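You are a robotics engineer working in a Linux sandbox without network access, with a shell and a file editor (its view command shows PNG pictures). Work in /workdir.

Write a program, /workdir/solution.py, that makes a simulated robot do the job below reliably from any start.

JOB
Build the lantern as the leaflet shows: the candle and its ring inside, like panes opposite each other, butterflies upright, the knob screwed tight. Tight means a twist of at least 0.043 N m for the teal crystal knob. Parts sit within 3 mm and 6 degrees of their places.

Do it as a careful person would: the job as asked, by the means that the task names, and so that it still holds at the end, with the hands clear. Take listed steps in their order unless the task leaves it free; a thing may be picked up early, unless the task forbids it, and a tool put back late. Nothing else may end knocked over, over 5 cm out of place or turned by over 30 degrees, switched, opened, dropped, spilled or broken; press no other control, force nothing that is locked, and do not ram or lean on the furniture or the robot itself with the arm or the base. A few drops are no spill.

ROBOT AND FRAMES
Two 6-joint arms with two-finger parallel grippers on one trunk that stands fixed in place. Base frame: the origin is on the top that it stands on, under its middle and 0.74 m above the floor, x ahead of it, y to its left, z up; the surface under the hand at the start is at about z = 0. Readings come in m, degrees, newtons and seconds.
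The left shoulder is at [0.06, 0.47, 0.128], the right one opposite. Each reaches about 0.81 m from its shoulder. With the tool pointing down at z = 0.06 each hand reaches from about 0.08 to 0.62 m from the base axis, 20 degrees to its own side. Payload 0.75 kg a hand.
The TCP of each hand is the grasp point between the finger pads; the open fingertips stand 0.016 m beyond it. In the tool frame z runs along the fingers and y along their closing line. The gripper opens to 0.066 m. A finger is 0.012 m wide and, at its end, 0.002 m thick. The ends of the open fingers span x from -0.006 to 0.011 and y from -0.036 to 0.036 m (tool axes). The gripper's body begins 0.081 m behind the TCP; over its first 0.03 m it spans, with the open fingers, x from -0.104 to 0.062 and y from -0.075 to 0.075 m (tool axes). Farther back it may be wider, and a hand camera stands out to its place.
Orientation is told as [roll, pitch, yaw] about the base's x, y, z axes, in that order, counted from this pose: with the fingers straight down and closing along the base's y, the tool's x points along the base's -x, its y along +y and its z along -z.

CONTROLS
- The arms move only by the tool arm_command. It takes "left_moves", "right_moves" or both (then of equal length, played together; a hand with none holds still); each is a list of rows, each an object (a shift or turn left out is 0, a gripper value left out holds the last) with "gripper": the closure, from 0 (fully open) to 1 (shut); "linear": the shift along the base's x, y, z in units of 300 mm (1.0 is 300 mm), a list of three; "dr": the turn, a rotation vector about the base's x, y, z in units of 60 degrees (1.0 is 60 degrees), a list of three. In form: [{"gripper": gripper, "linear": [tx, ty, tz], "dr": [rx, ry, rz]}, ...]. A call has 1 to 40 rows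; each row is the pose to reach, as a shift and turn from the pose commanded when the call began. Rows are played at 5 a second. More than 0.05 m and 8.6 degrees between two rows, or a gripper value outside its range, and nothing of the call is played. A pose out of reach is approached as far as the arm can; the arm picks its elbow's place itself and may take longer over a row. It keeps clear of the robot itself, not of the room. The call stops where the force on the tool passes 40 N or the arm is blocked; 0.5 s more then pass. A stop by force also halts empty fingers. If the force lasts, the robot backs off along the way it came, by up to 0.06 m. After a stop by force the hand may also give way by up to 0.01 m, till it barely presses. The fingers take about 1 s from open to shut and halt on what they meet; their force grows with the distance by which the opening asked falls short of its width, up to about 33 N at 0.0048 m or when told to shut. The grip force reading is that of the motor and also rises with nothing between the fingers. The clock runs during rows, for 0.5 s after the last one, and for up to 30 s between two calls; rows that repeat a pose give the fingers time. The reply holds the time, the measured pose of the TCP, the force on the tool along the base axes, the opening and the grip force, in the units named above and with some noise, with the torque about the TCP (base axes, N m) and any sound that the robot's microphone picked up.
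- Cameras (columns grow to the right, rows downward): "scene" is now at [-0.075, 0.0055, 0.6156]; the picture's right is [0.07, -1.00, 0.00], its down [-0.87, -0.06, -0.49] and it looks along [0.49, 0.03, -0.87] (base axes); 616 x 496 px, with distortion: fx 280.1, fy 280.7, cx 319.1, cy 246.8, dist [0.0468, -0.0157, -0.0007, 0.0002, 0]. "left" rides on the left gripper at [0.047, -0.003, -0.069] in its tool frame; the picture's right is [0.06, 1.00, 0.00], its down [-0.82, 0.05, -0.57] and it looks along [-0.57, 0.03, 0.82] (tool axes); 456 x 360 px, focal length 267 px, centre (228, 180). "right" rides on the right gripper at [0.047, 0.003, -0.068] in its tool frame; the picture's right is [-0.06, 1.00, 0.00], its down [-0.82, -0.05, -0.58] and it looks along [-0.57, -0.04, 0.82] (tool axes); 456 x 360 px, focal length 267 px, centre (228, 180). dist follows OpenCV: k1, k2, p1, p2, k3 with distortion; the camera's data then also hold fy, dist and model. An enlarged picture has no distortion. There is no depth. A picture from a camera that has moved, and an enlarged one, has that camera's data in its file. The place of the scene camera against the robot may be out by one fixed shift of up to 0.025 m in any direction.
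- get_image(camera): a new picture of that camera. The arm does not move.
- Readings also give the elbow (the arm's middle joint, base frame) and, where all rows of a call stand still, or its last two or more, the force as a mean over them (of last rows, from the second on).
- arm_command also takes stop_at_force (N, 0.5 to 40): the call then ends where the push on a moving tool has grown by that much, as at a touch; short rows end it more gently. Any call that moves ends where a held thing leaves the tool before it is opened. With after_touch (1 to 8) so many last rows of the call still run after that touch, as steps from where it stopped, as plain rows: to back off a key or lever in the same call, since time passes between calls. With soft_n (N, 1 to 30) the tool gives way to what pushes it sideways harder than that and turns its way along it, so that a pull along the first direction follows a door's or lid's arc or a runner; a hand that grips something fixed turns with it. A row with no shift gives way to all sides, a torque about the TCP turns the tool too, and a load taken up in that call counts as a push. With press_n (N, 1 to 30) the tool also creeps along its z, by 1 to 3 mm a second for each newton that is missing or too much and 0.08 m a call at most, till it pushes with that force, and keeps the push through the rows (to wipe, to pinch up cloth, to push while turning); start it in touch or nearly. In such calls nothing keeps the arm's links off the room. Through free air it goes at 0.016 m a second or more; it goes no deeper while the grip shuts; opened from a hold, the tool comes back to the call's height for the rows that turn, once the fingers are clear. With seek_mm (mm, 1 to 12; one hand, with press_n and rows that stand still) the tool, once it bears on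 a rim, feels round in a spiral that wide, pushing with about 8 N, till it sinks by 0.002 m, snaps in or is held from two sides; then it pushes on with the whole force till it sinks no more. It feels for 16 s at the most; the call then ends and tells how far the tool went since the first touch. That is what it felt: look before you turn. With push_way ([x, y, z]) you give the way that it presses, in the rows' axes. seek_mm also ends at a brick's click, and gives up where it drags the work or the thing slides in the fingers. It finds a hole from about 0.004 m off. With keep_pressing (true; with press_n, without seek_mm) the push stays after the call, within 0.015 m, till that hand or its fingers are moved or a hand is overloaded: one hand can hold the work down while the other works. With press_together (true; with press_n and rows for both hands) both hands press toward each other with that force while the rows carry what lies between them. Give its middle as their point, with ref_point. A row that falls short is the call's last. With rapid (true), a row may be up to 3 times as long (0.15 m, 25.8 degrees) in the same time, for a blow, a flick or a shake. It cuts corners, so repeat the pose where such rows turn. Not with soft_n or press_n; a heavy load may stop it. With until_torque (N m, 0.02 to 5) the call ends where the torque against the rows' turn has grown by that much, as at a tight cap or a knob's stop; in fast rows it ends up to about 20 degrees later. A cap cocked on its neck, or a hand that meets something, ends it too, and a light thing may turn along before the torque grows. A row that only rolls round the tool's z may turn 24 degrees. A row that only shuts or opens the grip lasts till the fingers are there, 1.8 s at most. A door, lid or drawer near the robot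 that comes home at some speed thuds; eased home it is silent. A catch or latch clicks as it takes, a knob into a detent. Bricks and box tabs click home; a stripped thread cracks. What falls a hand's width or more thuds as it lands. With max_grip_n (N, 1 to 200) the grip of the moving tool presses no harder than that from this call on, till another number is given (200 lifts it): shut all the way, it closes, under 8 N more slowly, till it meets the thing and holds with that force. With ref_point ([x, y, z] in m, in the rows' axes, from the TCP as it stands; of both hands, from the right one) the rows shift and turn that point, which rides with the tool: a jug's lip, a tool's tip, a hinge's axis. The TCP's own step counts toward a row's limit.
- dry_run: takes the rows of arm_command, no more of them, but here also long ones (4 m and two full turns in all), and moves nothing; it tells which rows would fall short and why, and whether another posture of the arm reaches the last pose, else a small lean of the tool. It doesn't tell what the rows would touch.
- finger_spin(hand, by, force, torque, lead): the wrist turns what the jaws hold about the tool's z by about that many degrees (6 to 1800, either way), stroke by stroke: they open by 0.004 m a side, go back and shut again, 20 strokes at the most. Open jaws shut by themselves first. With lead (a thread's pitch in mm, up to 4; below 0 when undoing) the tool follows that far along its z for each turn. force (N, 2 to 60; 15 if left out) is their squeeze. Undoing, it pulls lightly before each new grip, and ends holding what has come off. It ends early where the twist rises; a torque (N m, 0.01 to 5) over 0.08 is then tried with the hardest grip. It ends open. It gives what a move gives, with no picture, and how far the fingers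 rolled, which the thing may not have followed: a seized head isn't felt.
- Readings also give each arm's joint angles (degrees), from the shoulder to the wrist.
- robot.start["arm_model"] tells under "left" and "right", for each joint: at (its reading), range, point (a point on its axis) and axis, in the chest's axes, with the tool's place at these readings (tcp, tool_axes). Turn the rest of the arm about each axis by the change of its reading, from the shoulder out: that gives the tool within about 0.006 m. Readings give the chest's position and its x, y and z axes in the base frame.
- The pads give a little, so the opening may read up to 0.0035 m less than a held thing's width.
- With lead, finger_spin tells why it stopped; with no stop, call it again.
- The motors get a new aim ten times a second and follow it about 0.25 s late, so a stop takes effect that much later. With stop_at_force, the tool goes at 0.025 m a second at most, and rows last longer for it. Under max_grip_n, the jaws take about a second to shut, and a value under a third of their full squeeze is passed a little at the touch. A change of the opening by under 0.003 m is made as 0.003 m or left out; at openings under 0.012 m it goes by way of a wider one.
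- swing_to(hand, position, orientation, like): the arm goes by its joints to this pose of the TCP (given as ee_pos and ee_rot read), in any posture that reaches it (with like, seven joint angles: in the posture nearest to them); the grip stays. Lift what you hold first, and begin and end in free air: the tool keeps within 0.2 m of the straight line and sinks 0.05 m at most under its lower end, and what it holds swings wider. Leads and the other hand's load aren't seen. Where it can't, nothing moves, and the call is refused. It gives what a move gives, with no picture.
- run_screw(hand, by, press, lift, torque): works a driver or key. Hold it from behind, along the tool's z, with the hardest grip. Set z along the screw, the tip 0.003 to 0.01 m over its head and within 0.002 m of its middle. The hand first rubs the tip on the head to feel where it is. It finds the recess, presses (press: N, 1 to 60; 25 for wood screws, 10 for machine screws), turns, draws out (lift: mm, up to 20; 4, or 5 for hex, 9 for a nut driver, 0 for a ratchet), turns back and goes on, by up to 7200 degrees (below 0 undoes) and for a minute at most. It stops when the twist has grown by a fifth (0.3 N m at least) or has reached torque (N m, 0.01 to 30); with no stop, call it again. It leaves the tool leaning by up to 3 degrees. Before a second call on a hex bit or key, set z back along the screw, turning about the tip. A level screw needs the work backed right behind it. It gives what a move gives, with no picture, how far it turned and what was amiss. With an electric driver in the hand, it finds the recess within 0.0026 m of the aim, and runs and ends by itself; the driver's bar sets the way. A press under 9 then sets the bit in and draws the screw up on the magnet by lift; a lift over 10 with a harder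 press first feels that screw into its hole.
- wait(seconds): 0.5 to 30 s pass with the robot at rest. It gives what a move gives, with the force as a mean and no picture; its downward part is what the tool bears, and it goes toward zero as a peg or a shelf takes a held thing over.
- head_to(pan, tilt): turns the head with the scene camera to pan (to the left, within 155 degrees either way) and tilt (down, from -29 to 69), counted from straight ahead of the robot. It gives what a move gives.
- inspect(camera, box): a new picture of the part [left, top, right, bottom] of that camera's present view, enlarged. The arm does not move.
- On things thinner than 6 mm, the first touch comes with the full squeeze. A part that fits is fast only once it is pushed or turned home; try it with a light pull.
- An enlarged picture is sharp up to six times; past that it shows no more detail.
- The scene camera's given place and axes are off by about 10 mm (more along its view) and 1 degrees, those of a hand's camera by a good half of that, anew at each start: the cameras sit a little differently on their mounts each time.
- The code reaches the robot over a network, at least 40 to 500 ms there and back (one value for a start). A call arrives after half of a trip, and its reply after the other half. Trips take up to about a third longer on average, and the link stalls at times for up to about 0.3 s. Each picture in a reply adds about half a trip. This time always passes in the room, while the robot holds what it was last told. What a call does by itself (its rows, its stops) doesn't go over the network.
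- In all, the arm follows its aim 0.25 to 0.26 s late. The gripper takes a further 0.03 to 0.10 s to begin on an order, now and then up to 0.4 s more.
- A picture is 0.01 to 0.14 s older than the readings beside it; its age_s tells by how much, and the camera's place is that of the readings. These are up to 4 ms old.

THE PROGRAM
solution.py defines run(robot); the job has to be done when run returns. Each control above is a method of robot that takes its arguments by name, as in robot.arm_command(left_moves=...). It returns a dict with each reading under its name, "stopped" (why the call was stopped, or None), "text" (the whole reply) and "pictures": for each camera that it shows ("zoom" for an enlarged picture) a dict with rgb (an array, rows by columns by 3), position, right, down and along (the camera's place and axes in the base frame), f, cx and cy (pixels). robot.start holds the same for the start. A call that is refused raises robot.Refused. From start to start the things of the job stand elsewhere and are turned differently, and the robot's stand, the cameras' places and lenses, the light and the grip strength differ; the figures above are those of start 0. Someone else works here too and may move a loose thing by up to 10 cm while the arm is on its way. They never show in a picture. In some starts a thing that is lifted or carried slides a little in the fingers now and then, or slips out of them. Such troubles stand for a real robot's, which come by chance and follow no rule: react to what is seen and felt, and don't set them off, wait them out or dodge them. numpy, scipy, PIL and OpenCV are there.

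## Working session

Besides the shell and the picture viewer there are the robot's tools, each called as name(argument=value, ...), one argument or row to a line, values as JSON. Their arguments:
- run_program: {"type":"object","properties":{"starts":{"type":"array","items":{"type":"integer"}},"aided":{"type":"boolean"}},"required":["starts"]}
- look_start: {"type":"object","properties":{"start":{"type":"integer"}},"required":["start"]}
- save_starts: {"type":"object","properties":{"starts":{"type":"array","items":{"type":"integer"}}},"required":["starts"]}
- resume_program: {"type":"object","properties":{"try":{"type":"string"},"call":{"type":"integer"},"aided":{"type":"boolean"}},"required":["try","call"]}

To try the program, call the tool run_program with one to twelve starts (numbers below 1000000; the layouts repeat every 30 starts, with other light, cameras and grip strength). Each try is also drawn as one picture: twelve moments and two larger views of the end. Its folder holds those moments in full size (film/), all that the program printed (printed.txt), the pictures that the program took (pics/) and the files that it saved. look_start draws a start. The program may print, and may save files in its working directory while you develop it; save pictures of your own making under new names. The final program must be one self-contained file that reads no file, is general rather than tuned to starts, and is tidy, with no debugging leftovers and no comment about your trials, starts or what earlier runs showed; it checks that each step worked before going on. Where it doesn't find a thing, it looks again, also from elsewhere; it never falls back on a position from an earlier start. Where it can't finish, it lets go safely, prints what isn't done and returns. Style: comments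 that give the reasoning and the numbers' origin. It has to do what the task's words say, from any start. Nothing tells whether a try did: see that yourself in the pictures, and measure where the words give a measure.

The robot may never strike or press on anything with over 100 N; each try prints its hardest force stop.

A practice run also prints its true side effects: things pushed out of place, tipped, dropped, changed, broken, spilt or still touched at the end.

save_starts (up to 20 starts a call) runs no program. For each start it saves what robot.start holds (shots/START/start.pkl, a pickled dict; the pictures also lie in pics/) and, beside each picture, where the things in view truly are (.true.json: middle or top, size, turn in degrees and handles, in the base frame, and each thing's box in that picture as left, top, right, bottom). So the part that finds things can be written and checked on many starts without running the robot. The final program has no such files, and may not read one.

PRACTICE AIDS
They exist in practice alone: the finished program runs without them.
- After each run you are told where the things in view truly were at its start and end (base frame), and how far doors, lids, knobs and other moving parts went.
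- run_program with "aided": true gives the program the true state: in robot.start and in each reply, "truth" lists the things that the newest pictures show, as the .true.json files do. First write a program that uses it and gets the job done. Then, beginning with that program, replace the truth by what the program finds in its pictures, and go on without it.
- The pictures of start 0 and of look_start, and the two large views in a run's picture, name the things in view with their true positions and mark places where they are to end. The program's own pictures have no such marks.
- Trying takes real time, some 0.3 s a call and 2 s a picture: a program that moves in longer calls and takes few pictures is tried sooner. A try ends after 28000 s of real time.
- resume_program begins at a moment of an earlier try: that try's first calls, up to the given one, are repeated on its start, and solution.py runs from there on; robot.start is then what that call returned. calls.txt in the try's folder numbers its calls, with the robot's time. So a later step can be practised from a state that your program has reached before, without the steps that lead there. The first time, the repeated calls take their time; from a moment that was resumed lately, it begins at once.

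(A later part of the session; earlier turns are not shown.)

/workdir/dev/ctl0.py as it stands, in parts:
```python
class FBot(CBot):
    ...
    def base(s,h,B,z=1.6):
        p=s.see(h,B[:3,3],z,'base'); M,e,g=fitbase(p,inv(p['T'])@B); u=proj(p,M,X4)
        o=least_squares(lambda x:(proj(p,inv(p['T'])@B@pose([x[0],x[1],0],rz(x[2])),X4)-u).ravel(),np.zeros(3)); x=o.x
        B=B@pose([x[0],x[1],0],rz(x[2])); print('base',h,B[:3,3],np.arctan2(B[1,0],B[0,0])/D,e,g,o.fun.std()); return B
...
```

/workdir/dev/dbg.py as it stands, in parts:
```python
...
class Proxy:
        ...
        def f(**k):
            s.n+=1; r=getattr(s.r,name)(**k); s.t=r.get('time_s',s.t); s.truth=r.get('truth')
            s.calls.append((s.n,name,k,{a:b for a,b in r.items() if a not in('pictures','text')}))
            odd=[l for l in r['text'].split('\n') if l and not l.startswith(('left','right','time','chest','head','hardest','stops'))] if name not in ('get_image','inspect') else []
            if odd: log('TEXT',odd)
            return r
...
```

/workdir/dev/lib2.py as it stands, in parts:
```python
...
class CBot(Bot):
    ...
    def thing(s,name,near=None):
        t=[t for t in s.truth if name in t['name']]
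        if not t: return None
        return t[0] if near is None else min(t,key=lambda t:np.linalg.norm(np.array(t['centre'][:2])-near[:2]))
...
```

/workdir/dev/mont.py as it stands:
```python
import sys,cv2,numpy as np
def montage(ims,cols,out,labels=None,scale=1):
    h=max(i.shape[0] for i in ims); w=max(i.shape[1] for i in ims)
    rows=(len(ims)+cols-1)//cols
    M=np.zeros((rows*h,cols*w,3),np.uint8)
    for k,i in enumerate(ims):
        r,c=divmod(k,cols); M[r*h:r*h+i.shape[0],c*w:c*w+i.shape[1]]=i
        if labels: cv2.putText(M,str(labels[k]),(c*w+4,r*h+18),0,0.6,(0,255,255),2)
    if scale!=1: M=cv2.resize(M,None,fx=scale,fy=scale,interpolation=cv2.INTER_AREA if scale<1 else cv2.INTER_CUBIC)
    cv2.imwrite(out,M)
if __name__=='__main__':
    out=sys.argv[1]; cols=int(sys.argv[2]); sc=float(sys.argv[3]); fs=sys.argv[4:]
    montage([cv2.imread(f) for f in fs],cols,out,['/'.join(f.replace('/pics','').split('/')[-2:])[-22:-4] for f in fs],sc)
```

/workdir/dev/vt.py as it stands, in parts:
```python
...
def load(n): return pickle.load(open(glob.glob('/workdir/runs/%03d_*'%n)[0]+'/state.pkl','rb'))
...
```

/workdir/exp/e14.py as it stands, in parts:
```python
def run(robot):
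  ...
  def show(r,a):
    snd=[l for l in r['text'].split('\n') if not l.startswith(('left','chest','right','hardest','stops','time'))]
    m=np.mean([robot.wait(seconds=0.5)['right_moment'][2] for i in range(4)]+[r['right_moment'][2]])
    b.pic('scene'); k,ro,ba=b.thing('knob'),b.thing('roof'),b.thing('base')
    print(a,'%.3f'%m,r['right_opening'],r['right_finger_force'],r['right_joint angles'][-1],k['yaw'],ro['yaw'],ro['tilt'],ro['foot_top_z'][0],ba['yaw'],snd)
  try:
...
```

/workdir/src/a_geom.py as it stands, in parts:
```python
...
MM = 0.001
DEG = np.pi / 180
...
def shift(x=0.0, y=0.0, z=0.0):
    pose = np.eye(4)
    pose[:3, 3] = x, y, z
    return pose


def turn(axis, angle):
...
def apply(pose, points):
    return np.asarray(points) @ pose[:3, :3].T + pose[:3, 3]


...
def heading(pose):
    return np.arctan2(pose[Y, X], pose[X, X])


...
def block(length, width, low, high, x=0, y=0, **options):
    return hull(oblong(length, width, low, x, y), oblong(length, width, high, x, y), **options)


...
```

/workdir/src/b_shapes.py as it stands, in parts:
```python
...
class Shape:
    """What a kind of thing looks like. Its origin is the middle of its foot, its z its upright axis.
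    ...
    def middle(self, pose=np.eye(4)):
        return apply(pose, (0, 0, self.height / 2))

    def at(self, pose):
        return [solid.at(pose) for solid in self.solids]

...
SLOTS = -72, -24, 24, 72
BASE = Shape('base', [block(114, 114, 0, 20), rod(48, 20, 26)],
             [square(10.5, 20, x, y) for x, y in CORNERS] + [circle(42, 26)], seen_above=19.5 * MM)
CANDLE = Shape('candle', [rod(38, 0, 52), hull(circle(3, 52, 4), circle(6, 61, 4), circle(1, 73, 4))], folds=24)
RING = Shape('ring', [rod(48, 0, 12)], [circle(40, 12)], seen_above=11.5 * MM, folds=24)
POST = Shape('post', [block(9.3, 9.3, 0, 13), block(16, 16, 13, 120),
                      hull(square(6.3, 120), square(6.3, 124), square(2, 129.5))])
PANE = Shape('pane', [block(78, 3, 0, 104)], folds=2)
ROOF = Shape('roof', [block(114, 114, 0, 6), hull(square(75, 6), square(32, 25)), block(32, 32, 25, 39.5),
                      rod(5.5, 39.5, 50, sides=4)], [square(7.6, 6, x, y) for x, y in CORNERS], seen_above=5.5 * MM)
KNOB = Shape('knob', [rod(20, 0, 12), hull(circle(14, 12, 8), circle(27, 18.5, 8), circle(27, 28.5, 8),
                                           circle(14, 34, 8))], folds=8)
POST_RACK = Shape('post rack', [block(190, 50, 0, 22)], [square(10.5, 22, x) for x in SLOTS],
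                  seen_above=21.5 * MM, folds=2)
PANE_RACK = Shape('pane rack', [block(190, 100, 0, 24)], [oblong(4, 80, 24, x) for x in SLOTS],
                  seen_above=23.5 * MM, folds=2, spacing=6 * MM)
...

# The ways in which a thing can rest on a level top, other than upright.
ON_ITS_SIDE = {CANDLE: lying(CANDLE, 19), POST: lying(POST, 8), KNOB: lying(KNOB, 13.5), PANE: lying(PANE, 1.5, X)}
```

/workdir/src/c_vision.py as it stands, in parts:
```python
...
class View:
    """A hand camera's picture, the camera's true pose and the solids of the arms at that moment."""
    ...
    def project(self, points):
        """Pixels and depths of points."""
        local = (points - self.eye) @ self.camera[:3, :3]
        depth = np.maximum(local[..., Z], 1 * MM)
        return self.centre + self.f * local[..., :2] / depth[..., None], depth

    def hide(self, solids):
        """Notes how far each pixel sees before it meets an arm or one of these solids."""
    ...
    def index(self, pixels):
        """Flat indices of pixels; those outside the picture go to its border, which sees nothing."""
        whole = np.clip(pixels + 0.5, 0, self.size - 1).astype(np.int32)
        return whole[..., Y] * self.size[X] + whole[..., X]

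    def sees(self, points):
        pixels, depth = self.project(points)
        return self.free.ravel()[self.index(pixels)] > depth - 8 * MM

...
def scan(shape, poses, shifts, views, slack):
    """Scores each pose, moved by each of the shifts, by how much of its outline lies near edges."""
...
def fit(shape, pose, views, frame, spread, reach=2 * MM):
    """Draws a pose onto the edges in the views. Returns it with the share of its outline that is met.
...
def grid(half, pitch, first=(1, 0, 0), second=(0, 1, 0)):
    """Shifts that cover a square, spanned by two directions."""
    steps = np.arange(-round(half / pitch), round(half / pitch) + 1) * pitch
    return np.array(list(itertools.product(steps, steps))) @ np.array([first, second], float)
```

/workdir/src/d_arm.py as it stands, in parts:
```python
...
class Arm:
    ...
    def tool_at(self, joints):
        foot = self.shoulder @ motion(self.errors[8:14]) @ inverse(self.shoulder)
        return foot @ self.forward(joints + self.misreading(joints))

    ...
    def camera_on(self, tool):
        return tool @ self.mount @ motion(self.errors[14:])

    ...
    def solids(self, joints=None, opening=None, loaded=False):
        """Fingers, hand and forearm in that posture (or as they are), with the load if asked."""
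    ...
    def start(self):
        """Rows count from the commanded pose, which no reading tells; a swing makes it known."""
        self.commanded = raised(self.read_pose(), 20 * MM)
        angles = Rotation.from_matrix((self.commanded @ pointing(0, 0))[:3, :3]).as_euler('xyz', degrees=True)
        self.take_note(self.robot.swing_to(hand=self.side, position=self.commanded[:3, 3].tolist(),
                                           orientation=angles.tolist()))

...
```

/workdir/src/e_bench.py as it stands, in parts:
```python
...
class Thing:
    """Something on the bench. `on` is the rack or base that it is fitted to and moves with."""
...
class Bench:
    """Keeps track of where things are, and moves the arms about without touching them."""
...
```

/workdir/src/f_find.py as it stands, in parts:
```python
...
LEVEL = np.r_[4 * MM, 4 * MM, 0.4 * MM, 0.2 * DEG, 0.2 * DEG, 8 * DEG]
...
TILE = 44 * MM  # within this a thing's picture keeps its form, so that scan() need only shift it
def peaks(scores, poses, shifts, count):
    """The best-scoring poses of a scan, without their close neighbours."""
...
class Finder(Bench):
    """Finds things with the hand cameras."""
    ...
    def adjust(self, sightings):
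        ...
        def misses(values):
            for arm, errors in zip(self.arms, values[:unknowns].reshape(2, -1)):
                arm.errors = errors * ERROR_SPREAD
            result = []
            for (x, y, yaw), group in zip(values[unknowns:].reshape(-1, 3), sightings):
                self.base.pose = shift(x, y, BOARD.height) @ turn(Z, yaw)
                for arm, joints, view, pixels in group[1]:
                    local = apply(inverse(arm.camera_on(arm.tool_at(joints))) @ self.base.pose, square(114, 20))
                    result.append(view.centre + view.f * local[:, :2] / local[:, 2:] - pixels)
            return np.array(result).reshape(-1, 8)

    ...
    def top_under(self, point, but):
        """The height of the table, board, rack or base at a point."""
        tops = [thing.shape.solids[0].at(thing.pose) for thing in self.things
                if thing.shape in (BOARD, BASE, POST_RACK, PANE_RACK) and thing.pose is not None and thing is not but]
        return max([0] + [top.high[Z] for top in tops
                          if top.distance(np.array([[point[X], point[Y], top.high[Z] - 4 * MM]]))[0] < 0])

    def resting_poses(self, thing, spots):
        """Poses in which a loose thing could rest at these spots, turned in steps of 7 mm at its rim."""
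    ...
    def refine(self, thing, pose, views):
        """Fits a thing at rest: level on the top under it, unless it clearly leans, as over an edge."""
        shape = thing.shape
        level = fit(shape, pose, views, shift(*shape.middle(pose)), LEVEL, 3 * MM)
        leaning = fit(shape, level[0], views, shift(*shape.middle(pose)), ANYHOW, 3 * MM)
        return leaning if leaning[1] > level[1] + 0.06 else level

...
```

```bash
cd /workdir && python - <<'E'
import pickle
for i in range(40):
    s=pickle.load(open(f'shots/{i}/start.pkl','rb'))
    print(i,s['left_ee_pos'],s['left_ee_rot'],s['right_ee_pos'],s['right_ee_rot'],s['left_joint angles'][1],s['right_joint angles'][1])
E
```

```text
0 [0.3471, 0.0709, 0.2242] [0.7, 0.5, -0.1] [0.3656, -0.2036, 0.2252] [-0.3, 0.6, 0.2] 30.3 9.4
1 [0.3513, 0.0503, 0.2232] [0.8, 0.5, 0.0] [0.4151, -0.3712, 0.263] [-0.4, 0.6, 0.0] 37.2 2.6
2 [0.3483, 0.0644, 0.2234] [0.8, 0.5, 0.0] [0.3448, -0.2848, 0.2258] [-0.4, 0.7, 0.1] 32.1 -3.2
3 [0.3477, 0.0697, 0.2239] [0.7, 0.5, -0.1] [0.3232, -0.2659, 0.2473] [-0.5, 0.4, 0.1] 30.5 -4.5
4 [0.2862, 0.0466, 0.2726] [0.7, 0.5, -0.1] [0.3238, -0.2642, 0.2507] [-0.3, 0.5, 0.0] 31.7 -4.2
5 [0.353, 0.0334, 0.2225] [0.9, 0.6, -0.1] [0.3373, -0.2903, 0.2952] [-0.4, 0.5, 0.1] 48.7 -3.8
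6 [0.3404, 0.0996, 0.2239] [0.7, 0.5, 0.0] [0.3624, -0.2091, 0.2259] [-0.3, 0.5, 0.1] 22.7 8.1
7 [0.3478, 0.0666, 0.224] [0.8, 0.5, 0.0] [0.3584, -0.2161, 0.2261] [-0.4, 0.4, 0.1] 31.5 6.7
8 [0.3456, 0.0803, 0.224] [0.7, 0.4, 0.0] [0.2856, -0.2111, 0.2878] [-0.6, 0.3, 0.0] 27.6 -1.6
9 [0.3482, 0.0666, 0.224] [0.7, 0.5, 0.0] [0.3032, -0.1828, 0.2803] [-0.6, 0.6, 0.0] 31.4 4.9
10 [0.2779, 0.0847, 0.2819] [0.6, 0.3, 0.0] [0.3351, -0.2509, 0.2665] [-0.5, 0.6, 0.1] 20.4 -0.6
11 [0.343, 0.0902, 0.2558] [0.8, 0.5, 0.1] [0.3029, -0.1847, 0.3019] [-0.4, 0.4, 0.2] 27.2 5.4
12 [0.2803, 0.0763, 0.2776] [0.8, 0.4, 0.1] [0.3489, -0.28, 0.2798] [-0.3, 0.5, 0.2] 22.4 -1.5
13 [0.3495, 0.0603, 0.2235] [0.8, 0.5, 0.0] [0.4203, -0.376, 0.2262] [-0.3, 0.5, 0.0] 33.6 2.8
14 [0.289, 0.0256, 0.2245] [0.8, 0.4, -0.1] [0.3531, -0.2245, 0.2259] [-0.5, 0.5, 0.1] 32.9 4.9
15 [0.2893, 0.0221, 0.2236] [0.8, 0.4, -0.1] [0.3444, -0.2378, 0.2252] [-0.5, 0.6, 0.0] 34.1 2.0
16 [0.3355, 0.1143, 0.2245] [0.6, 0.6, 0.0] [0.3339, -0.2521, 0.2261] [-0.4, 0.4, 0.1] 19.1 -1.4
17 [0.345, 0.0833, 0.2527] [0.7, 0.5, 0.0] [0.2907, -0.2022, 0.3141] [-0.1, 0.5, 0.2] 29.0 1.6
18 [0.29, 0.0102, 0.224] [0.8, 0.4, 0.0] [0.33, -0.2568, 0.272] [-0.5, 0.5, 0.2] 38.7 -2.0
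19 [0.3488, 0.0651, 0.2238] [0.6, 0.5, -0.1] [0.3401, -0.2435, 0.2265] [-0.3, 0.5, 0.1] 31.8 0.5
20 [0.3435, 0.0884, 0.2243] [0.7, 0.5, -0.1] [0.2955, -0.1959, 0.2979] [-0.6, 0.4, 0.0] 25.5 2.5
21 [0.2884, 0.0358, 0.2645] [0.8, 0.4, 0.0] [0.3796, -0.2738, 0.2251] [-0.5, 0.6, 0.2] 35.0 3.5
22 [0.3455, 0.0782, 0.2228] [0.7, 0.5, 0.0] [0.3269, -0.2615, 0.2878] [-0.5, 0.5, 0.1] 28.0 -2.5
23 [0.3489, 0.0627, 0.2243] [0.7, 0.5, 0.0] [0.3455, -0.2357, 0.2254] [-0.5, 0.6, 0.0] 32.7 2.4
24 [0.3501, 0.0584, 0.2238] [0.7, 0.5, -0.1] [0.3044, -0.2881, 0.2904] [-0.5, 0.4, 0.1] 34.1 -9.0
25 [0.3524, 0.0413, 0.2243] [0.7, 0.4, 0.0] [0.3371, -0.2478, 0.2264] [-0.4, 0.3, 0.1] 41.2 -0.5
26 [0.2896, 0.0183, 0.2239] [0.8, 0.4, -0.1] [0.3264, -0.262, 0.226] [-0.5, 0.5, 0.1] 35.4 -3.6
27 [0.3529, 0.0342, 0.2236] [0.8, 0.5, -0.1] [0.3651, -0.3202, 0.226] [-0.3, 0.5, 0.2] 47.0 -3.3
28 [0.3513, 0.0505, 0.2238] [0.8, 0.5, 0.0] [0.328, -0.3064, 0.2954] [-0.4, 0.5, 0.1] 37.3 -7.0
29 [0.3409, 0.0982, 0.2248] [0.6, 0.4, 0.0] [0.3393, -0.2457, 0.271] [-0.5, 0.4, 0.0] 22.9 0.8
30 [0.3507, 0.0531, 0.2241] [0.7, 0.5, 0.0] [0.3073, -0.1762, 0.2692] [-0.5, 0.4, 0.0] 36.1 6.0
31 [0.3517, 0.0472, 0.2231] [0.8, 0.5, 0.0] [0.4087, -0.3233, 0.2477] [-0.4, 0.7, 0.0] 38.4 4.4
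32 [0.2894, 0.0254, 0.2238] [0.9, 0.4, 0.0] [0.3249, -0.263, 0.2866] [-0.4, 0.5, 0.3] 33.0 -3.0
33 [0.3451, 0.0814, 0.2238] [0.7, 0.4, 0.0] [0.2955, -0.1959, 0.2925] [-0.6, 0.4, 0.1] 27.2 2.3
34 [0.3474, 0.0697, 0.2242] [0.6, 0.6, -0.1] [0.3478, -0.2322, 0.2553] [-0.4, 0.5, 0.1] 30.5 3.4
35 [0.289, 0.0306, 0.2588] [0.8, 0.4, 0.0] [0.3012, -0.1866, 0.2891] [-0.6, 0.4, 0.0] 36.2 4.3
36 [0.3411, 0.0966, 0.2237] [0.7, 0.5, -0.1] [0.3658, -0.203, 0.2258] [-0.5, 0.5, 0.1] 23.4 9.6
37 [0.3496, 0.0576, 0.2443] [0.8, 0.5, -0.1] [0.3468, -0.3046, 0.2776] [-0.3, 0.5, 0.1] 37.6 -4.4
38 [0.2838, 0.0619, 0.274] [0.7, 0.3, 0.0] [0.3223, -0.2676, 0.2774] [-0.5, 0.4, 0.0] 26.4 -4.3
39 [0.3438, 0.0877, 0.2244] [0.6, 0.5, 0.0] [0.2845, -0.2108, 0.285] [-0.5, 0.6, 0.1] 25.6 -1.7
```

```bash
cd /workdir && cat >> dev/vt.py <<'E'
def loadr(name): return pickle.load(open(glob.glob('/workdir/runs/'+name)[0]+'/state.pkl','rb'))
SHAPES={s.name:s for s in globals().values() if isinstance(s,Shape)}
TRUE={'lantern base':'base','cream votive candle':'candle','gold candle ring':'ring','lantern post':'post','butterfly pane':'pane','teal pane':'pane','lantern roof':'roof','teal crystal knob':'knob','post rack':'post rack','pane rack':'pane rack','green project board':'board'}
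class FakeRobot:
    def __init__(s,i=0): s.start=pickle.load(open('/workdir/shots/%d/start.pkl'%i,'rb'))
_FB=Bench(FakeRobot())
def mkview(d,err=None):
    arms=[]
    for k,a in enumerate(_FB.arms):
        a.errors=(err or d['err'])[k]; a.mount=d['mount'][k]; arms+=a.solids(d['q'][k],d['open'][k])
        if a.side==d['side']: T=a.camera_on(a.tool_at(d['q'][k]))
    v=View(dict(rgb=cv2.imdecode(d['png'],1),f=d['f'],cx=d['cx'],cy=d['cy']),T if err else d['T'],arms); v.d=d
    return v
def truths(st):
    T={}
    for d in st['views']:
        for t in d['truth'] or []: T[t['name'],tuple(t['centre'])]=t
    return list(T.values())
E
python - <<'E'
exec(open('dev/vt.py').read())
st=loadr('028_start13')
V=[mkview(d) for d in st['views'][-9:]]
montage([v.rgb[...,::-1] for v in V],3,'/tmp/a.png',[v.d['side']+str((v.eye*1000).astype(int)) for v in V])
E
```

```text
(no output)
```

View /tmp/a.png

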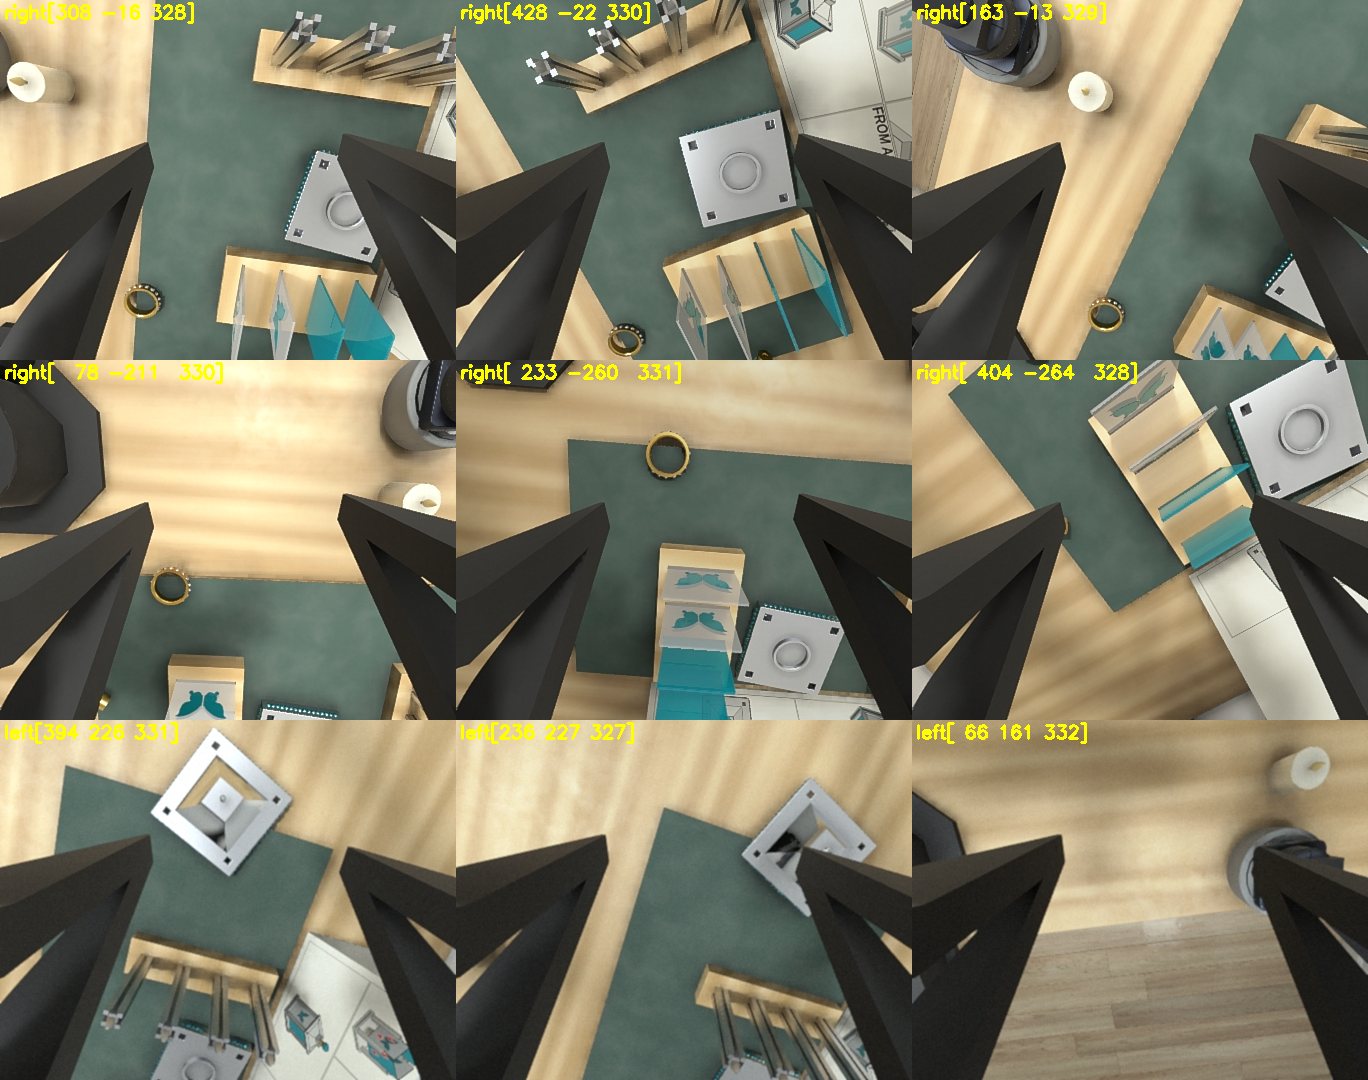

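```bash
cd /workdir && for r in runs/028_*; do tail -1 $r/log.txt; ls -l --time-style=full-iso $r/log.txt | cut -c30-70; done; python - <<'E'
p='src/b_shapes.py'; s=open(p).read()
a=s.index("POST_RACK = Shape"); b=s.index("# The ways in which")
s=s[:a]+'''# The project board with its two racks; its x points away from the robot.
POST_SLOTS = [(50 + x, 125) for x in SLOTS]
PANE_SLOTS = [(50 + x, -155) for x in SLOTS]
BOARD = Shape('board', [block(320, 640, 0, 8, spacing=20 * MM), block(190, 50, 8, 30, 50, 125),
                        block(190, 100, 8, 32, 50, -155)], seen_above=7.5 * MM, folds=1, spacing=10 * MM)
BOARD_TOP = 8 * MM

'''+s[b:]
open(p,'w').write(s)
p='src/f_find.py'; s=open(p).read()
s=s.replace("shift(x, y, BOARD.height)","shift(x, y, BOARD_TOP)")
s=s.replace('''        tops = [thing.shape.solids[0].at(thing.pose) for thing in self.things
                if thing.shape in (BOARD, BASE, POST_RACK, PANE_RACK) and thing.pose is not None and thing is not but]
''','''        tops = BOARD.at(self.board.pose) + ([] if but is self.base else BASE.at(self.base.pose)[:1])
''')
open(p,'w').write(s)
E
cat > dev/t_survey.py <<'E'
exec(open('/workdir/dev/vt.py').read())
def tpose(t):
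    return t['centre'],t['yaw'],t['tilt']
for r in sys.argv[1:]:
    st=loadr(r); V=[mkview(d) for d in st['views'] if d['tag'].endswith('run/look_down')]
    TR={TRUE[t['name']]:t for t in truths(st) if t['name'] in TRUE}
    b=Finder(FakeRobot()); b.base.pose=V[-1].d['things'][1][2]
    print(r,len(V),'base off',(b.base.middle-TR['base']['centre'])*1e3)
    t=time.time()
    for v in V: v.hide(b.solids())
    poses=[shift(*(np.array([.31,0,0])+tile))@turn(Z,y*DEG) for tile in grid(2*TILE,2*TILE) for y in np.arange(-15,16,1.5)]
    sh=grid(TILE,7*MM); sc=scan(BOARD,poses,sh,V,5*MM)
    fits=[]
    for p in peaks(sc,poses,sh,4):
        fits.append(fit(BOARD,p,V,shift(*p[:3,3]),LEVEL,5*MM))
    p,s=max(fits,key=lambda x:x[1]); b.board.pose=p
    print(' board',p[:3,3]*1e3,heading(p)/DEG,[round(f[1],2) for f in fits],np.array(TR['post rack']['centre'])*1e3-apply(p,(.05,.125,.019))*1e3,'%.1fs'%(time.time()-t))
    for x,y in POST_SLOTS: b.things.append(Thing(POST,p@shift(x*MM,y*MM,17*MM),b.board))
    for x,y in PANE_SLOTS: b.things.append(Thing(PANE,p@shift(x*MM,y*MM,14*MM)@turn(Z,np.pi/2),b.board))
    spots=[np.array([x,y,0]) for x in np.arange(-.04,.56,TILE) for y in np.arange(-.44,.45,TILE)]
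    for shape in (ROOF,RING,CANDLE,KNOB):
        t=time.time(); th=Thing(shape); b.things.append(th)
        others=b.solids(but=[th,b.board])
        for v in V: v.hide(others)
        poses,shifts=b.resting_poses(th,spots),grid(TILE/2,3.7*MM); t1=time.time()
        sc=scan(shape,poses,shifts,V,2.5*MM); t2=time.time()
        pk=peaks(sc,poses,shifts,12)
        fits=[b.refine(th,q,V) for q in pk]
        c=np.array(TR[shape.name]['centre']) if shape.name in TR else np.zeros(3)
        print(' ',shape.name,len(poses),'%.1f %.1f %.1fs'%(t1-t,t2-t1,time.time()-t2),' '.join('%.2f@%d'%(s,np.linalg.norm(shape.middle(q)-c)*1e3) for q,s in fits))
        th.pose=max(fits,key=lambda x:x[1])[0]
E
python dev/t_survey.py 028_start13 028_start10
```

```text
  58   130   88 done
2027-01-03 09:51:57.139235604 +0000 runs/
  58   108   78 done
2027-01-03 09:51:59.871235704 +0000 runs/
  59   105   75 done
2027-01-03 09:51:45.051235163 +0000 runs/
  59   122   86 done
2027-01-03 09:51:55.955235561 +0000 runs/
  57   105   77 done
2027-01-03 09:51:55.207235534 +0000 runs/
27-01-03 09:50:40.123232790 +0000 runs/02
  59   114   82 done
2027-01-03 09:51:52.447235433 +0000 runs/
 [-0.06  0.01  0.58 -0.22  0.13 -0.09]]
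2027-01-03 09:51:45.995235197 +0000 runs/
028_start13 9 base off [-3.71  3.35  0.  ]
 board [370.27 -82.21   0.68] 0.36201925677764385 [np.float64(0.6), np.float64(0.61), np.float64(0.26), np.float64(0.22)] [ 3.48 -3.1  -0.56] 1.2s
  roof 7106 0.4 17.1 0.5s 0.68@6 0.37@14 0.38@489 0.32@19 0.68@6 0.26@486 0.37@14 0.38@19 0.25@370 0.23@496 0.31@23 0.27@371
  ring 374 0.4 0.6 0.2s 0.81@3 0.55@8 0.73@294 0.44@289 0.31@253 0.56@338 0.31@298 0.35@454 0.34@198 0.31@305 0.25@245 0.32@575
  candle 14586 0.4 21.4 0.3s 0.52@3 0.38@464 0.46@358 0.43@390 0.39@419 0.38@374 0.43@529 0.36@391 0.40@357 0.45@452 0.36@516 0.54@479
  knob 7854 0.4 11.7 0.3s 0.59@13 0.39@9 0.53@14 0.31@210 0.39@349 0.40@8 0.67@3 0.50@224 0.46@12 0.36@454 0.30@211 0.56@421
028_start10 9 base off [-2.91 -0.72  0.  ]
 board [320.71 -35.29   0.51] -0.35147456783632636 [np.float64(0.67), np.float64(0.41), np.float64(0.38), np.float64(0.35)] [ 1.48  0.57 -0.2 ] 1.2s
  roof 7011 0.4 20.0 0.7s 0.72@1 0.76@1 0.37@471 0.28@434 0.21@453 0.38@466 0.62@1 0.20@54 0.36@469 0.24@474 0.41@3 0.75@1
  ring 369 0.4 0.7 0.2s 0.82@3 0.58@196 0.39@500 0.27@551 0.27@651 0.29@501 0.37@500 0.33@283 0.44@415 0.40@523 0.37@281 0.27@481
  candle 14391 0.5 26.5 0.3s 0.69@2 0.51@20 0.49@414 0.54@293 0.73@412 0.69@411 0.57@420 0.51@20 0.40@330 0.29@310 0.38@370 0.40@284
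  knob 7749 0.5 15.8 0.3s 0.61@5 0.60@5 0.43@93 0.34@419 0.54@413 0.44@9 0.75@88 0.44@90 0.32@5 0.39@9 0.43@13 0.45@107
```

```bash
cd /workdir && python - <<'E'
exec(open('dev/vt.py').read())
ims=[]
for r in ['027_start0']+['028_start%d'%i for i in (4,6,8,10,12,13,26)]:
    st=loadr(r); V=[mkview(d) for d in st['views'] if d['tag'].endswith('run/look_down')]
    TR={TRUE[t['name']]:t for t in truths(st) if t['name'] in TRUE}
    off=BASE.middle(V[-1].d['things'][1][2])-TR['base']['centre']
    for v in V: v.hide([])
    for n in ('candle','ring','knob'):
        c=np.array(TR[n]['centre'])+off
        W=sorted([v for v in V if v.sees(c)],key=lambda v:np.linalg.norm(v.eye-c))[:4]
        for v in W:
            p,d=v.project(c); w={'candle':.05,'ring':.04,'knob':.03}[n]*v.f/d; s=60/w
            ims.append(cv2.warpAffine(np.ascontiguousarray(v.rgb[...,::-1]),np.array([[s,0,60-s*p[0]],[0,s,60-s*p[1]]]),(120,120),flags=cv2.INTER_CUBIC))
        ims+=[np.zeros((120,120,3),np.uint8)]*(4-len(W))
montage(ims,12,'/tmp/a.png')
E
```

```text
(no output)
```

View /tmp/a.png

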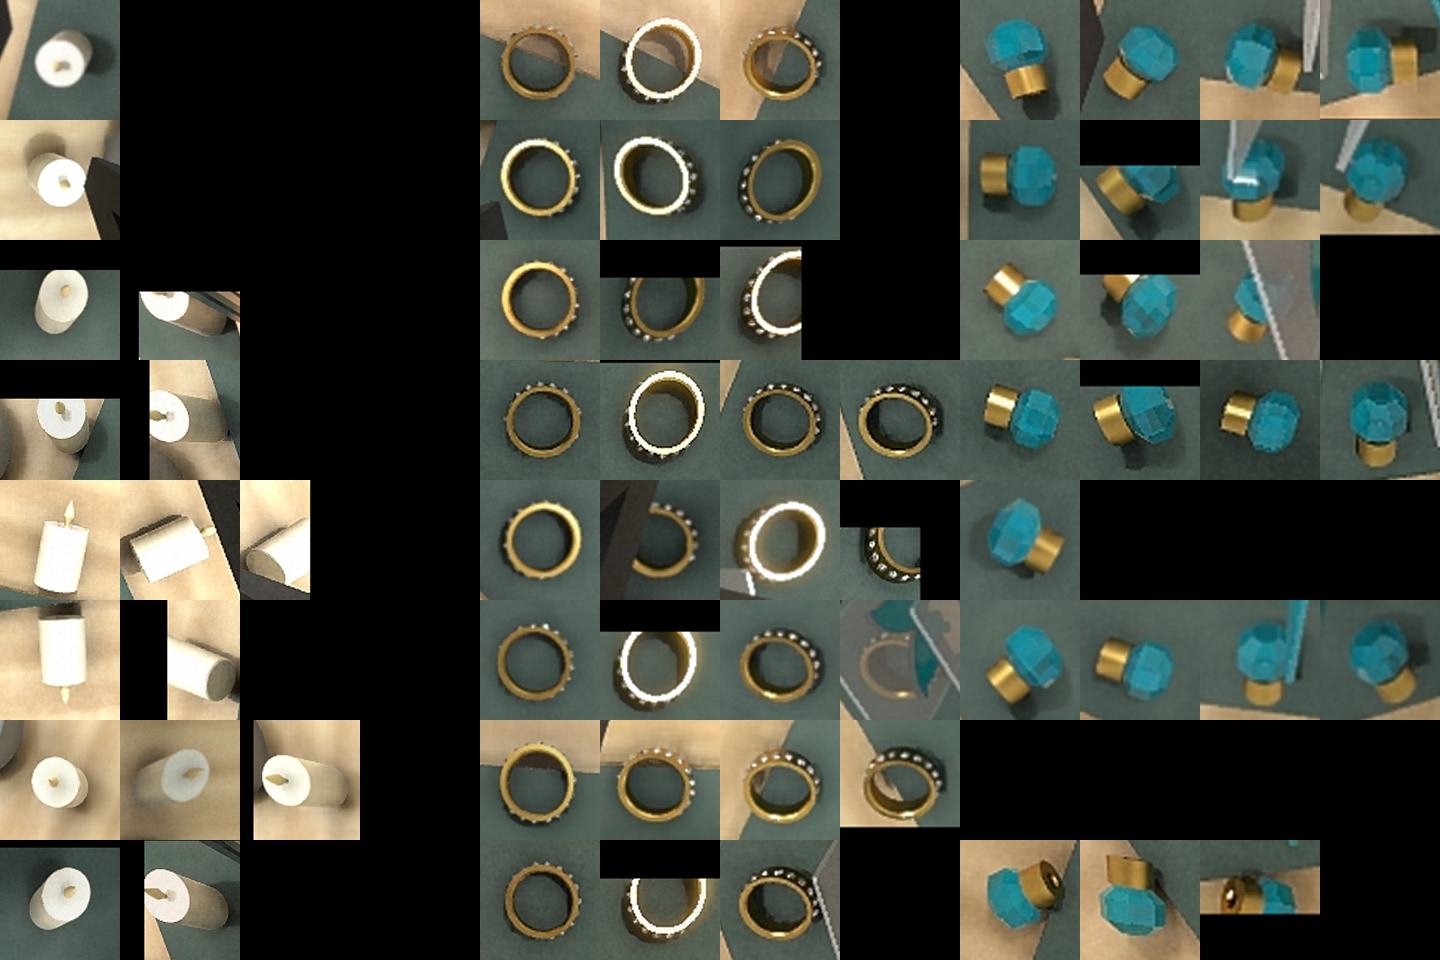

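```bash
cd /workdir && python - <<'E'
import json,glob
for i in range(40):
    T={}
    for f in glob.glob(f'shots/{i}/pics/*.true.json'):
        for t in json.load(open(f))['things']: T[t['name']]=t
    o=[]
    for n,e in (('teal crystal knob',90),('gold candle ring',0),('cream votive candle',0),('lantern roof',0),('lantern base',0)):
        if n in T and abs(T[n]['tilt']-e)>1: o.append((n[-5:],T[n]['tilt'],T[n]['centre'],T[n]['foot_top_z']))
    if o: print(i,o)
exec(open('dev/vt.py').read())
for r in ['027_start0']+['028_start%d'%i for i in (4,6,8,10,12,13,26)]:
    st=loadr(r); V=[mkview(d) for d in st['views'] if d['tag'].endswith('run/look_down')]
    TR={TRUE[t['name']]:t for t in truths(st) if t['name'] in TRUE}
    off=BASE.middle(V[-1].d['things'][1][2])-TR['base']['centre']
    for v in V: v.hide([])
    o=[]
    for n,dd in (('candle',(.008,0,.014)),('knob',(0,0,0)),('base',(-.1,0,-.013))):
        c=np.array(TR[n]['centre'])+off+dd
        W=sorted([v for v in V if v.sees(c)],key=lambda v:np.linalg.norm(v.eye-c))[:2]
        o.append(n+' '+' '.join(str(v.rgb.reshape(-1,3)[v.index(v.project(c)[0])]) for v in W))
    print(*o)
E
```

```text
5 [(' knob', 79, [0.226, -0.378, 0.013], [-0.003, 0.03])]
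6 [(' roof', 6, [0.262, 0.301, 0.032], [0.0, 0.063])]
10 [('andle', 90, [0.11, 0.149, 0.019], [-0.003, 0.041])]
12 [('andle', 90, [0.014, 0.174, 0.019], [-0.008, 0.046]), (' roof', 5, [0.239, 0.313, 0.032], [0.0, 0.063])]
13 [(' roof', 6, [0.39, 0.245, 0.032], [0.0, 0.064])]
24 [(' roof', 5, [0.326, 0.293, 0.032], [0.0, 0.065])]
26 [(' knob', 100, [0.264, -0.367, 0.015], [-0.007, 0.037])]
35 [(' knob', 79, [0.226, -0.378, 0.013], [-0.003, 0.03])]
36 [(' roof', 6, [0.262, 0.301, 0.032], [0.0, 0.063])]
candle [169 162 148] knob [ 42  99 107] [ 32 139 154] base [ 95 112 102] [100 117 108]
candle [255 255 251] knob [ 23 128 143] [ 49 115 128] base [70 84 78] [72 86 79]
candle [219 211 190] knob [ 38 137 147] [ 40 151 165] base [84 96 86] [79 89 80]
candle [208 205 186] [252 251 243] knob [ 29 124 137] [ 45 114 124] base [66 77 70] [69 83 74]
candle [255 255 255] [255 255 255] knob [ 29 130 143] base [86 98 91] [ 94 112 103]
candle [255 255 255] knob [ 33 120 133] [ 53 148 162] base [74 91 83] [79 97 88]
candle [231 228 206] [168 168 153] knob  base [ 99 121 109] [ 91 110  99]
candle [205 201 186] [250 237 224] knob [ 33 138 146] [ 39 134 143] base [70 81 73] [51 66 60]
```

```bash
cd /workdir && wc -l exp/*.py && cat exp/e9.py | cut -c1-220 && cat exp/e13.py | cut -c1-220; cat exp/e15.py | cut -c1-220; tail -25 runs/026_start22/printed.txt | cut -c1-200
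```

```text
   15 exp/e1.py
   28 exp/e10.py
   20 exp/e11.py
   18 exp/e12.py
   18 exp/e13.py
   14 exp/e14.py
   11 exp/e15.py
   22 exp/e2.py
   22 exp/e3.py
   35 exp/e4.py
   16 exp/e5.py
   13 exp/e6.py
   28 exp/e7.py
   23 exp/e8.py
   27 exp/e9.py
   14 exp/s1.py
  324 total
def run(robot):
  b=FBot(robot,14); h='left'; o='right'
  try:
    B=pose([0.298,-0.051,0.028],rz(14.4*D))
    tr(b,'lantern post',[0.349,0.09]); t=b.thing('lantern post',[0.349,0.09])
    Hd=inv(pose([0.349-.0007,0.09+.0015,0.122+.0033],tool(0,20)))@pose([0.349,0.09+.0015,0.017])
    for x,c,tilt in ((None,(-1,-1),20),(0.397,(1,-1),35),(0.445,(1,1),20)):
        if x:
            b.lin(h,pose([0.33,0.06,0.24],tool(-30,tilt)))
            G=pose([x,0.09,0.122],tool(0,tilt)); Hd=pick(b,h,G,pose([x,0.09,0.017]),0.04,0.06,0.14); Hd[1,3]=0
        else: b.lin(h,up(b.now(h),0.04))
        S=B@pose([c[0]*0.044,c[1]*0.044,0],rz(-90*D))
        if x is None:
            b.lin(h,pose([0.22,0.03,0.26],tool(-60,20))); b.lin(h,pose([0.2,-0.03,0.2],tool(-75,20))); b.lin(h,pose([0.21,-0.09,0.165],tool(-75,20)))
        elif c==(1,-1):
            b.lin(h,pose([0.35,0.02,0.26],tool(-75,tilt)));b.lin(h,pose([0.35,0.0,0.19],tool(-75,tilt)))
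        else:
            b.lin(h,pose([0.33,0.02,0.26],tool(-75,tilt)))
        b.go(h,up(S@inv(Hd),0.02),n=2)
        S=B@pose([c[0]*0.044,c[1]*0.044,0],rz(-90*D))
        if c==(1,1):
            for d in ():
                print('offset',d); put(b,h,Hd,S@pose([d[0]*1e-3,d[1]*1e-3,0]),0.013,None,0.02); tr(b,'base'); S=B@pose([c[0]*0.044,c[1]*0.044,0],rz(-90*D))
        put(b,h,Hd,S,0.013,0.04,0.02,out=0.045); tr(b,'lantern post',S[:3,3])
        b.lin(h,b.now(h)@pose([0,0,-0.04]))
    b.far(h,HOME[h])
  finally: b.save()
def run(robot):
  b=FBot(robot,23); h='right'; o='left'
  def show(r):
    print('  ',r['right_moment'],r['right_opening'],r['right_finger_force'],r['right_joint angles'][-1],[l for l in r['text'].split('\n') if not l.startswith(('left','chest','right','hardest','stops','time'))])
  try:
    G=pose([0.2975,-0.0505,0.206],tool(29+180,0))
    for i in range(6):
        print(fe(b.go(h,G))); t=time.time()
        show(b.grip(h,0,max_grip_n=10))
        C=b.cmd[h]
        r=b.rows(h,[C@pose([0,0,0.0008*k/18],rz(15*k*D)) for k in range(1,10)],until_torque=0.08); show(r)
        if not r['stopped']: r=b.rows(h,[C@pose([0,0,0.0008*k/18],rz(15*k*D)) for k in range(10,19)],until_torque=0.08); show(r)
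        tr(b,'roof')
        b.grip(h,0.045); tr(b,'knob'); k=b.thing('knob'); tr(b,'roof'); tr(b,'base'); b.see(o,[0.2978,-0.0512,0.184],5,'on')
        if r['stopped'] or abs(b.thing('roof')['yaw']+166)>3: break
        G=pose([k['centre'][0],k['centre'][1],k['centre'][2]+0.014],tool(175+(k['yaw']-175)%45,0))
        N=b.now(h); b.path(h,[np.r_[b.q(h)[:5],0]],learn=False)
  finally: b.save()
def run(robot):
  b=FBot(robot,20); h='right'; o='left'
  try:
    P=np.array([0.25,0.17,0.2])
    b.far(o,pose(P,tool(-16)),grip=1-0.04/0.066)
    T=view_pose(h,P+[0,0,0.09],74,55,0.27,up=14); print(ik(h,T)/D); b.far(h,T,grip=0)
    for y in (74,44,14,-16,-46,-76,-106):
        b.far(o,pose(P,tool(y))); b.see(h,P+[0,0,0.09],1.4,'g%d'%y)
    for w in (0.066,0.03,0):
        b.grip(h,w); b.see(h,P,1,'own')
  finally: b.save()
[73.5078 -5.9312 88.9522  0.6028 41.9816 -0.7304]
```

```bash
cd /workdir && grep -n "def put" -A22 dev/lib2.py | cut -c1-200; grep -n "def pick" -A12 dev/lib2.py | cut -c1-200; cat exp/e14.py | cut -c1-200; cut -c1-230 runs/024_start22/printed.txt | tail -14;  cut -c1-230 runs/025_start22/printed.txt | tail -30
```

```text
242:def put(b,h,Hd,S,depth,w,app=0.04,step=3,out=0.08):
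243-    T=S@inv(Hd); b.go(h,up(T,app),n=2); b.go(h,up(T,0.008),n=2); print('  hover',fe(b.go(h,up(T,0.003),tol=0.0005,n=8)))
244-    z=0; zs=[]
245-    while z>-depth*1e3-3:
246-        b.lin(h,up(T,z*1e-3),learn=False,step=0.005); e=b.err(h,T); zs.append('%d:%.1f(%.1f %.1f)'%(z,-e[2]*1e3,e[0]*1e3,e[1]*1e3))
247-        if -e[2]*1e3-z>6: break
248-        z-=3 if z>-9 or z<-depth*1e3+step else step
249-    print('  ',*zs)
250-    if w is None: b.lin(h,up(T,0.02),step=0.005,learn=False); return
251-    b.grip(h,w); b.lin(h,up(b.now(h),out),step=0.01)
239:def pick(b,h,G,P,w,app=0.06,lift=0.05):
240-    b.lin(h,up(G,app+0.04),step=0.03,grip=1-w/0.066); b.go(h,up(G,app),n=2); b.go(h,up(G,0.006),n=2); e=b.go(h,G,n=3); b.grip(h,0); b.st(h,G,'grip'); Hd=inv(b.now(h))@P
241-    b.lin(h,up(G,0.025),step=0.005,learn=False); b.lin(h,up(G,lift)); return Hd
242-def put(b,h,Hd,S,depth,w,app=0.04,step=3,out=0.08):
243-    T=S@inv(Hd); b.go(h,up(T,app),n=2); b.go(h,up(T,0.008),n=2); print('  hover',fe(b.go(h,up(T,0.003),tol=0.0005,n=8)))
244-    z=0; zs=[]
245-    while z>-depth*1e3-3:
246-        b.lin(h,up(T,z*1e-3),learn=False,step=0.005); e=b.err(h,T); zs.append('%d:%.1f(%.1f %.1f)'%(z,-e[2]*1e3,e[0]*1e3,e[1]*1e3))
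247-        if -e[2]*1e3-z>6: break
248-        z-=3 if z>-9 or z<-depth*1e3+step else step
249-    print('  ',*zs)
250-    if w is None: b.lin(h,up(T,0.02),step=0.005,learn=False); return
251-    b.grip(h,w); b.lin(h,up(b.now(h),out),step=0.01)
def run(robot):
  b=FBot(robot,24); h='right'; o='left'
  def show(r,a):
    snd=[l for l in r['text'].split('\n') if not l.startswith(('left','chest','right','hardest','stops','time'))]
    m=np.mean([robot.wait(seconds=0.5)['right_moment'][2] for i in range(4)]+[r['right_moment'][2]])
    b.pic('scene'); k,ro,ba=b.thing('knob'),b.thing('roof'),b.thing('base')
    print(a,'%.3f'%m,r['right_opening'],r['right_finger_force'],r['right_joint angles'][-1],k['yaw'],ro['yaw'],ro['tilt'],ro['foot_top_z'][0],ba['yaw'],snd)
  try:
    G=pose([0.2978,-0.0505,0.205],tool(110,0))
    print(fe(b.go(h,G))); show(b.grip(h,0,max_grip_n=10),0); C=b.cmd[h]
    for a in [-4,-8,-12,-20,-30,-45,-60,-50,-40,-30]+list(range(-24,50,4)):
        show(b.line(h,C@pose(R=rz(a*D))),a)
    show(b.grip(h,0.045),0)
  finally: b.save()
   [-0.38, 0.11, 0.0] 0.0264 8.9 -13.2 []
   [0.27, -0.05, 0.11] 0.0264 8.9 122.4 []
TRUE roof ([0.299, -0.051, 0.159], -168.0, 1, [0.134, 0.185])
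TRUE knob ([0.298, -0.051, 0.191], -147.0, 0, [0.174, 0.208])
TRUE roof ([0.298, -0.051, 0.159], -167.0, 0, [0.134, 0.184])
TRUE base ([0.298, -0.051, 0.021], -76.0, 0, [0.008, 0.034])
 -0.3   0.3  -0.8 |  0.11 -0.06 -0.09
   [-0.35, 0.08, 0.02] 0.0264 9.3 -150.3 []
STOP stopped in row 3 (right hand): the torque grew by the amount asked; the commanded pose is now the measured one
   [-0.23, 0.27, -0.08] 0.0274 8.2 -128.3 ['stopped in row 3 (right hand): the torque grew by the amount asked; the commanded pose is now the measured one']
TRUE roof ([0.297, -0.05, 0.159], -165.0, 0, [0.133, 0.184])
TRUE knob ([0.298, -0.05, 0.191], -160.0, 0, [0.174, 0.208])
TRUE roof ([0.298, -0.05, 0.159], -166.0, 0, [0.134, 0.184])
TRUE base ([0.298, -0.051, 0.021], -76.0, 0, [0.008, 0.034])
-4 -0.112 0.0264 9.0 -50.1 -157.0 -164.0 0 0.134 -76.0 []
-8 -0.106 0.0264 8.8 -54.1 -153.0 -164.0 0 0.133 -76.0 []
-12 -0.116 0.0264 8.9 -58.4 -149.0 -164.0 0 0.133 -76.0 []
-20 -0.104 0.0264 9.0 -66.4 -141.0 -164.0 0 0.134 -76.0 []
-30 -0.056 0.0264 9.1 -76.6 -131.0 -164.0 0 0.134 -76.0 []
-45 -0.064 0.0264 9.0 -91.7 -116.0 -165.0 0 0.134 -76.0 []
-60 -0.048 0.0264 9.2 -106.5 -101.0 -165.0 0 0.134 -76.0 []
-50 0.026 0.0264 8.9 -97.6 -110.0 -165.0 0 0.134 -76.0 []
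-40 0.056 0.0264 9.2 -87.5 -120.0 -166.0 0 0.134 -76.0 []
-30 0.040 0.0264 9.0 -77.4 -130.0 -166.0 0 0.134 -76.0 []
-24 0.050 0.0264 9.5 -71.1 -136.0 -167.0 0 0.134 -76.0 []
-20 0.080 0.0264 9.5 -67.3 -140.0 -168.0 0 0.134 -76.0 []
-16 0.062 0.0264 9.1 -63.3 -144.0 -168.0 0 0.134 -76.0 []
-12 0.084 0.0264 9.3 -59.5 -148.0 -168.0 1 0.134 -76.0 []
-8 0.076 0.0264 9.2 -55.5 -152.0 -169.0 1 0.134 -76.0 []
-4 0.090 0.0264 8.9 -51.4 -156.0 -169.0 0 0.134 -76.0 []
0 0.104 0.0264 9.2 -47.6 -160.0 -169.0 0 0.134 -76.0 []
4 0.106 0.0264 9.2 -43.4 -164.0 -169.0 0 0.134 -76.0 []
8 0.246 0.0267 9.6 -40.1 -164.0 -169.0 0 0.134 -76.0 []
12 0.268 0.0271 11.0 -35.9 -164.0 -169.0 0 0.134 -76.0 []
16 0.292 0.0274 12.0 -32.3 -164.0 -169.0 0 0.134 -76.0 []
20 0.234 0.0277 10.1 -28.0 -164.0 -169.0 0 0.134 -76.0 []
24 0.236 0.0281 10.1 -24.0 -164.0 -169.0 0 0.134 -76.0 []
28 0.100 0.0277 9.3 -19.3 -164.0 -169.0 0 0.134 -76.0 []
32 0.144 0.0271 8.3 -15.5 -164.0 -169.0 0 0.134 -76.0 []
36 0.126 0.0264 8.7 -11.3 -163.0 -169.0 0 0.134 -76.0 []
40 0.122 0.0261 7.5 -7.6 -163.0 -169.0 0 0.134 -76.0 []
44 0.092 0.0261 6.7 -3.6 -163.0 -169.0 0 0.134 -76.0 []
48 0.144 0.0257 9.8 0.3 -163.0 -169.0 0 0.134 -76.0 []
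0 0.026 0.0449 0.1 0.6 -160.0 -166.0 0 0.134 -76.0 []
```

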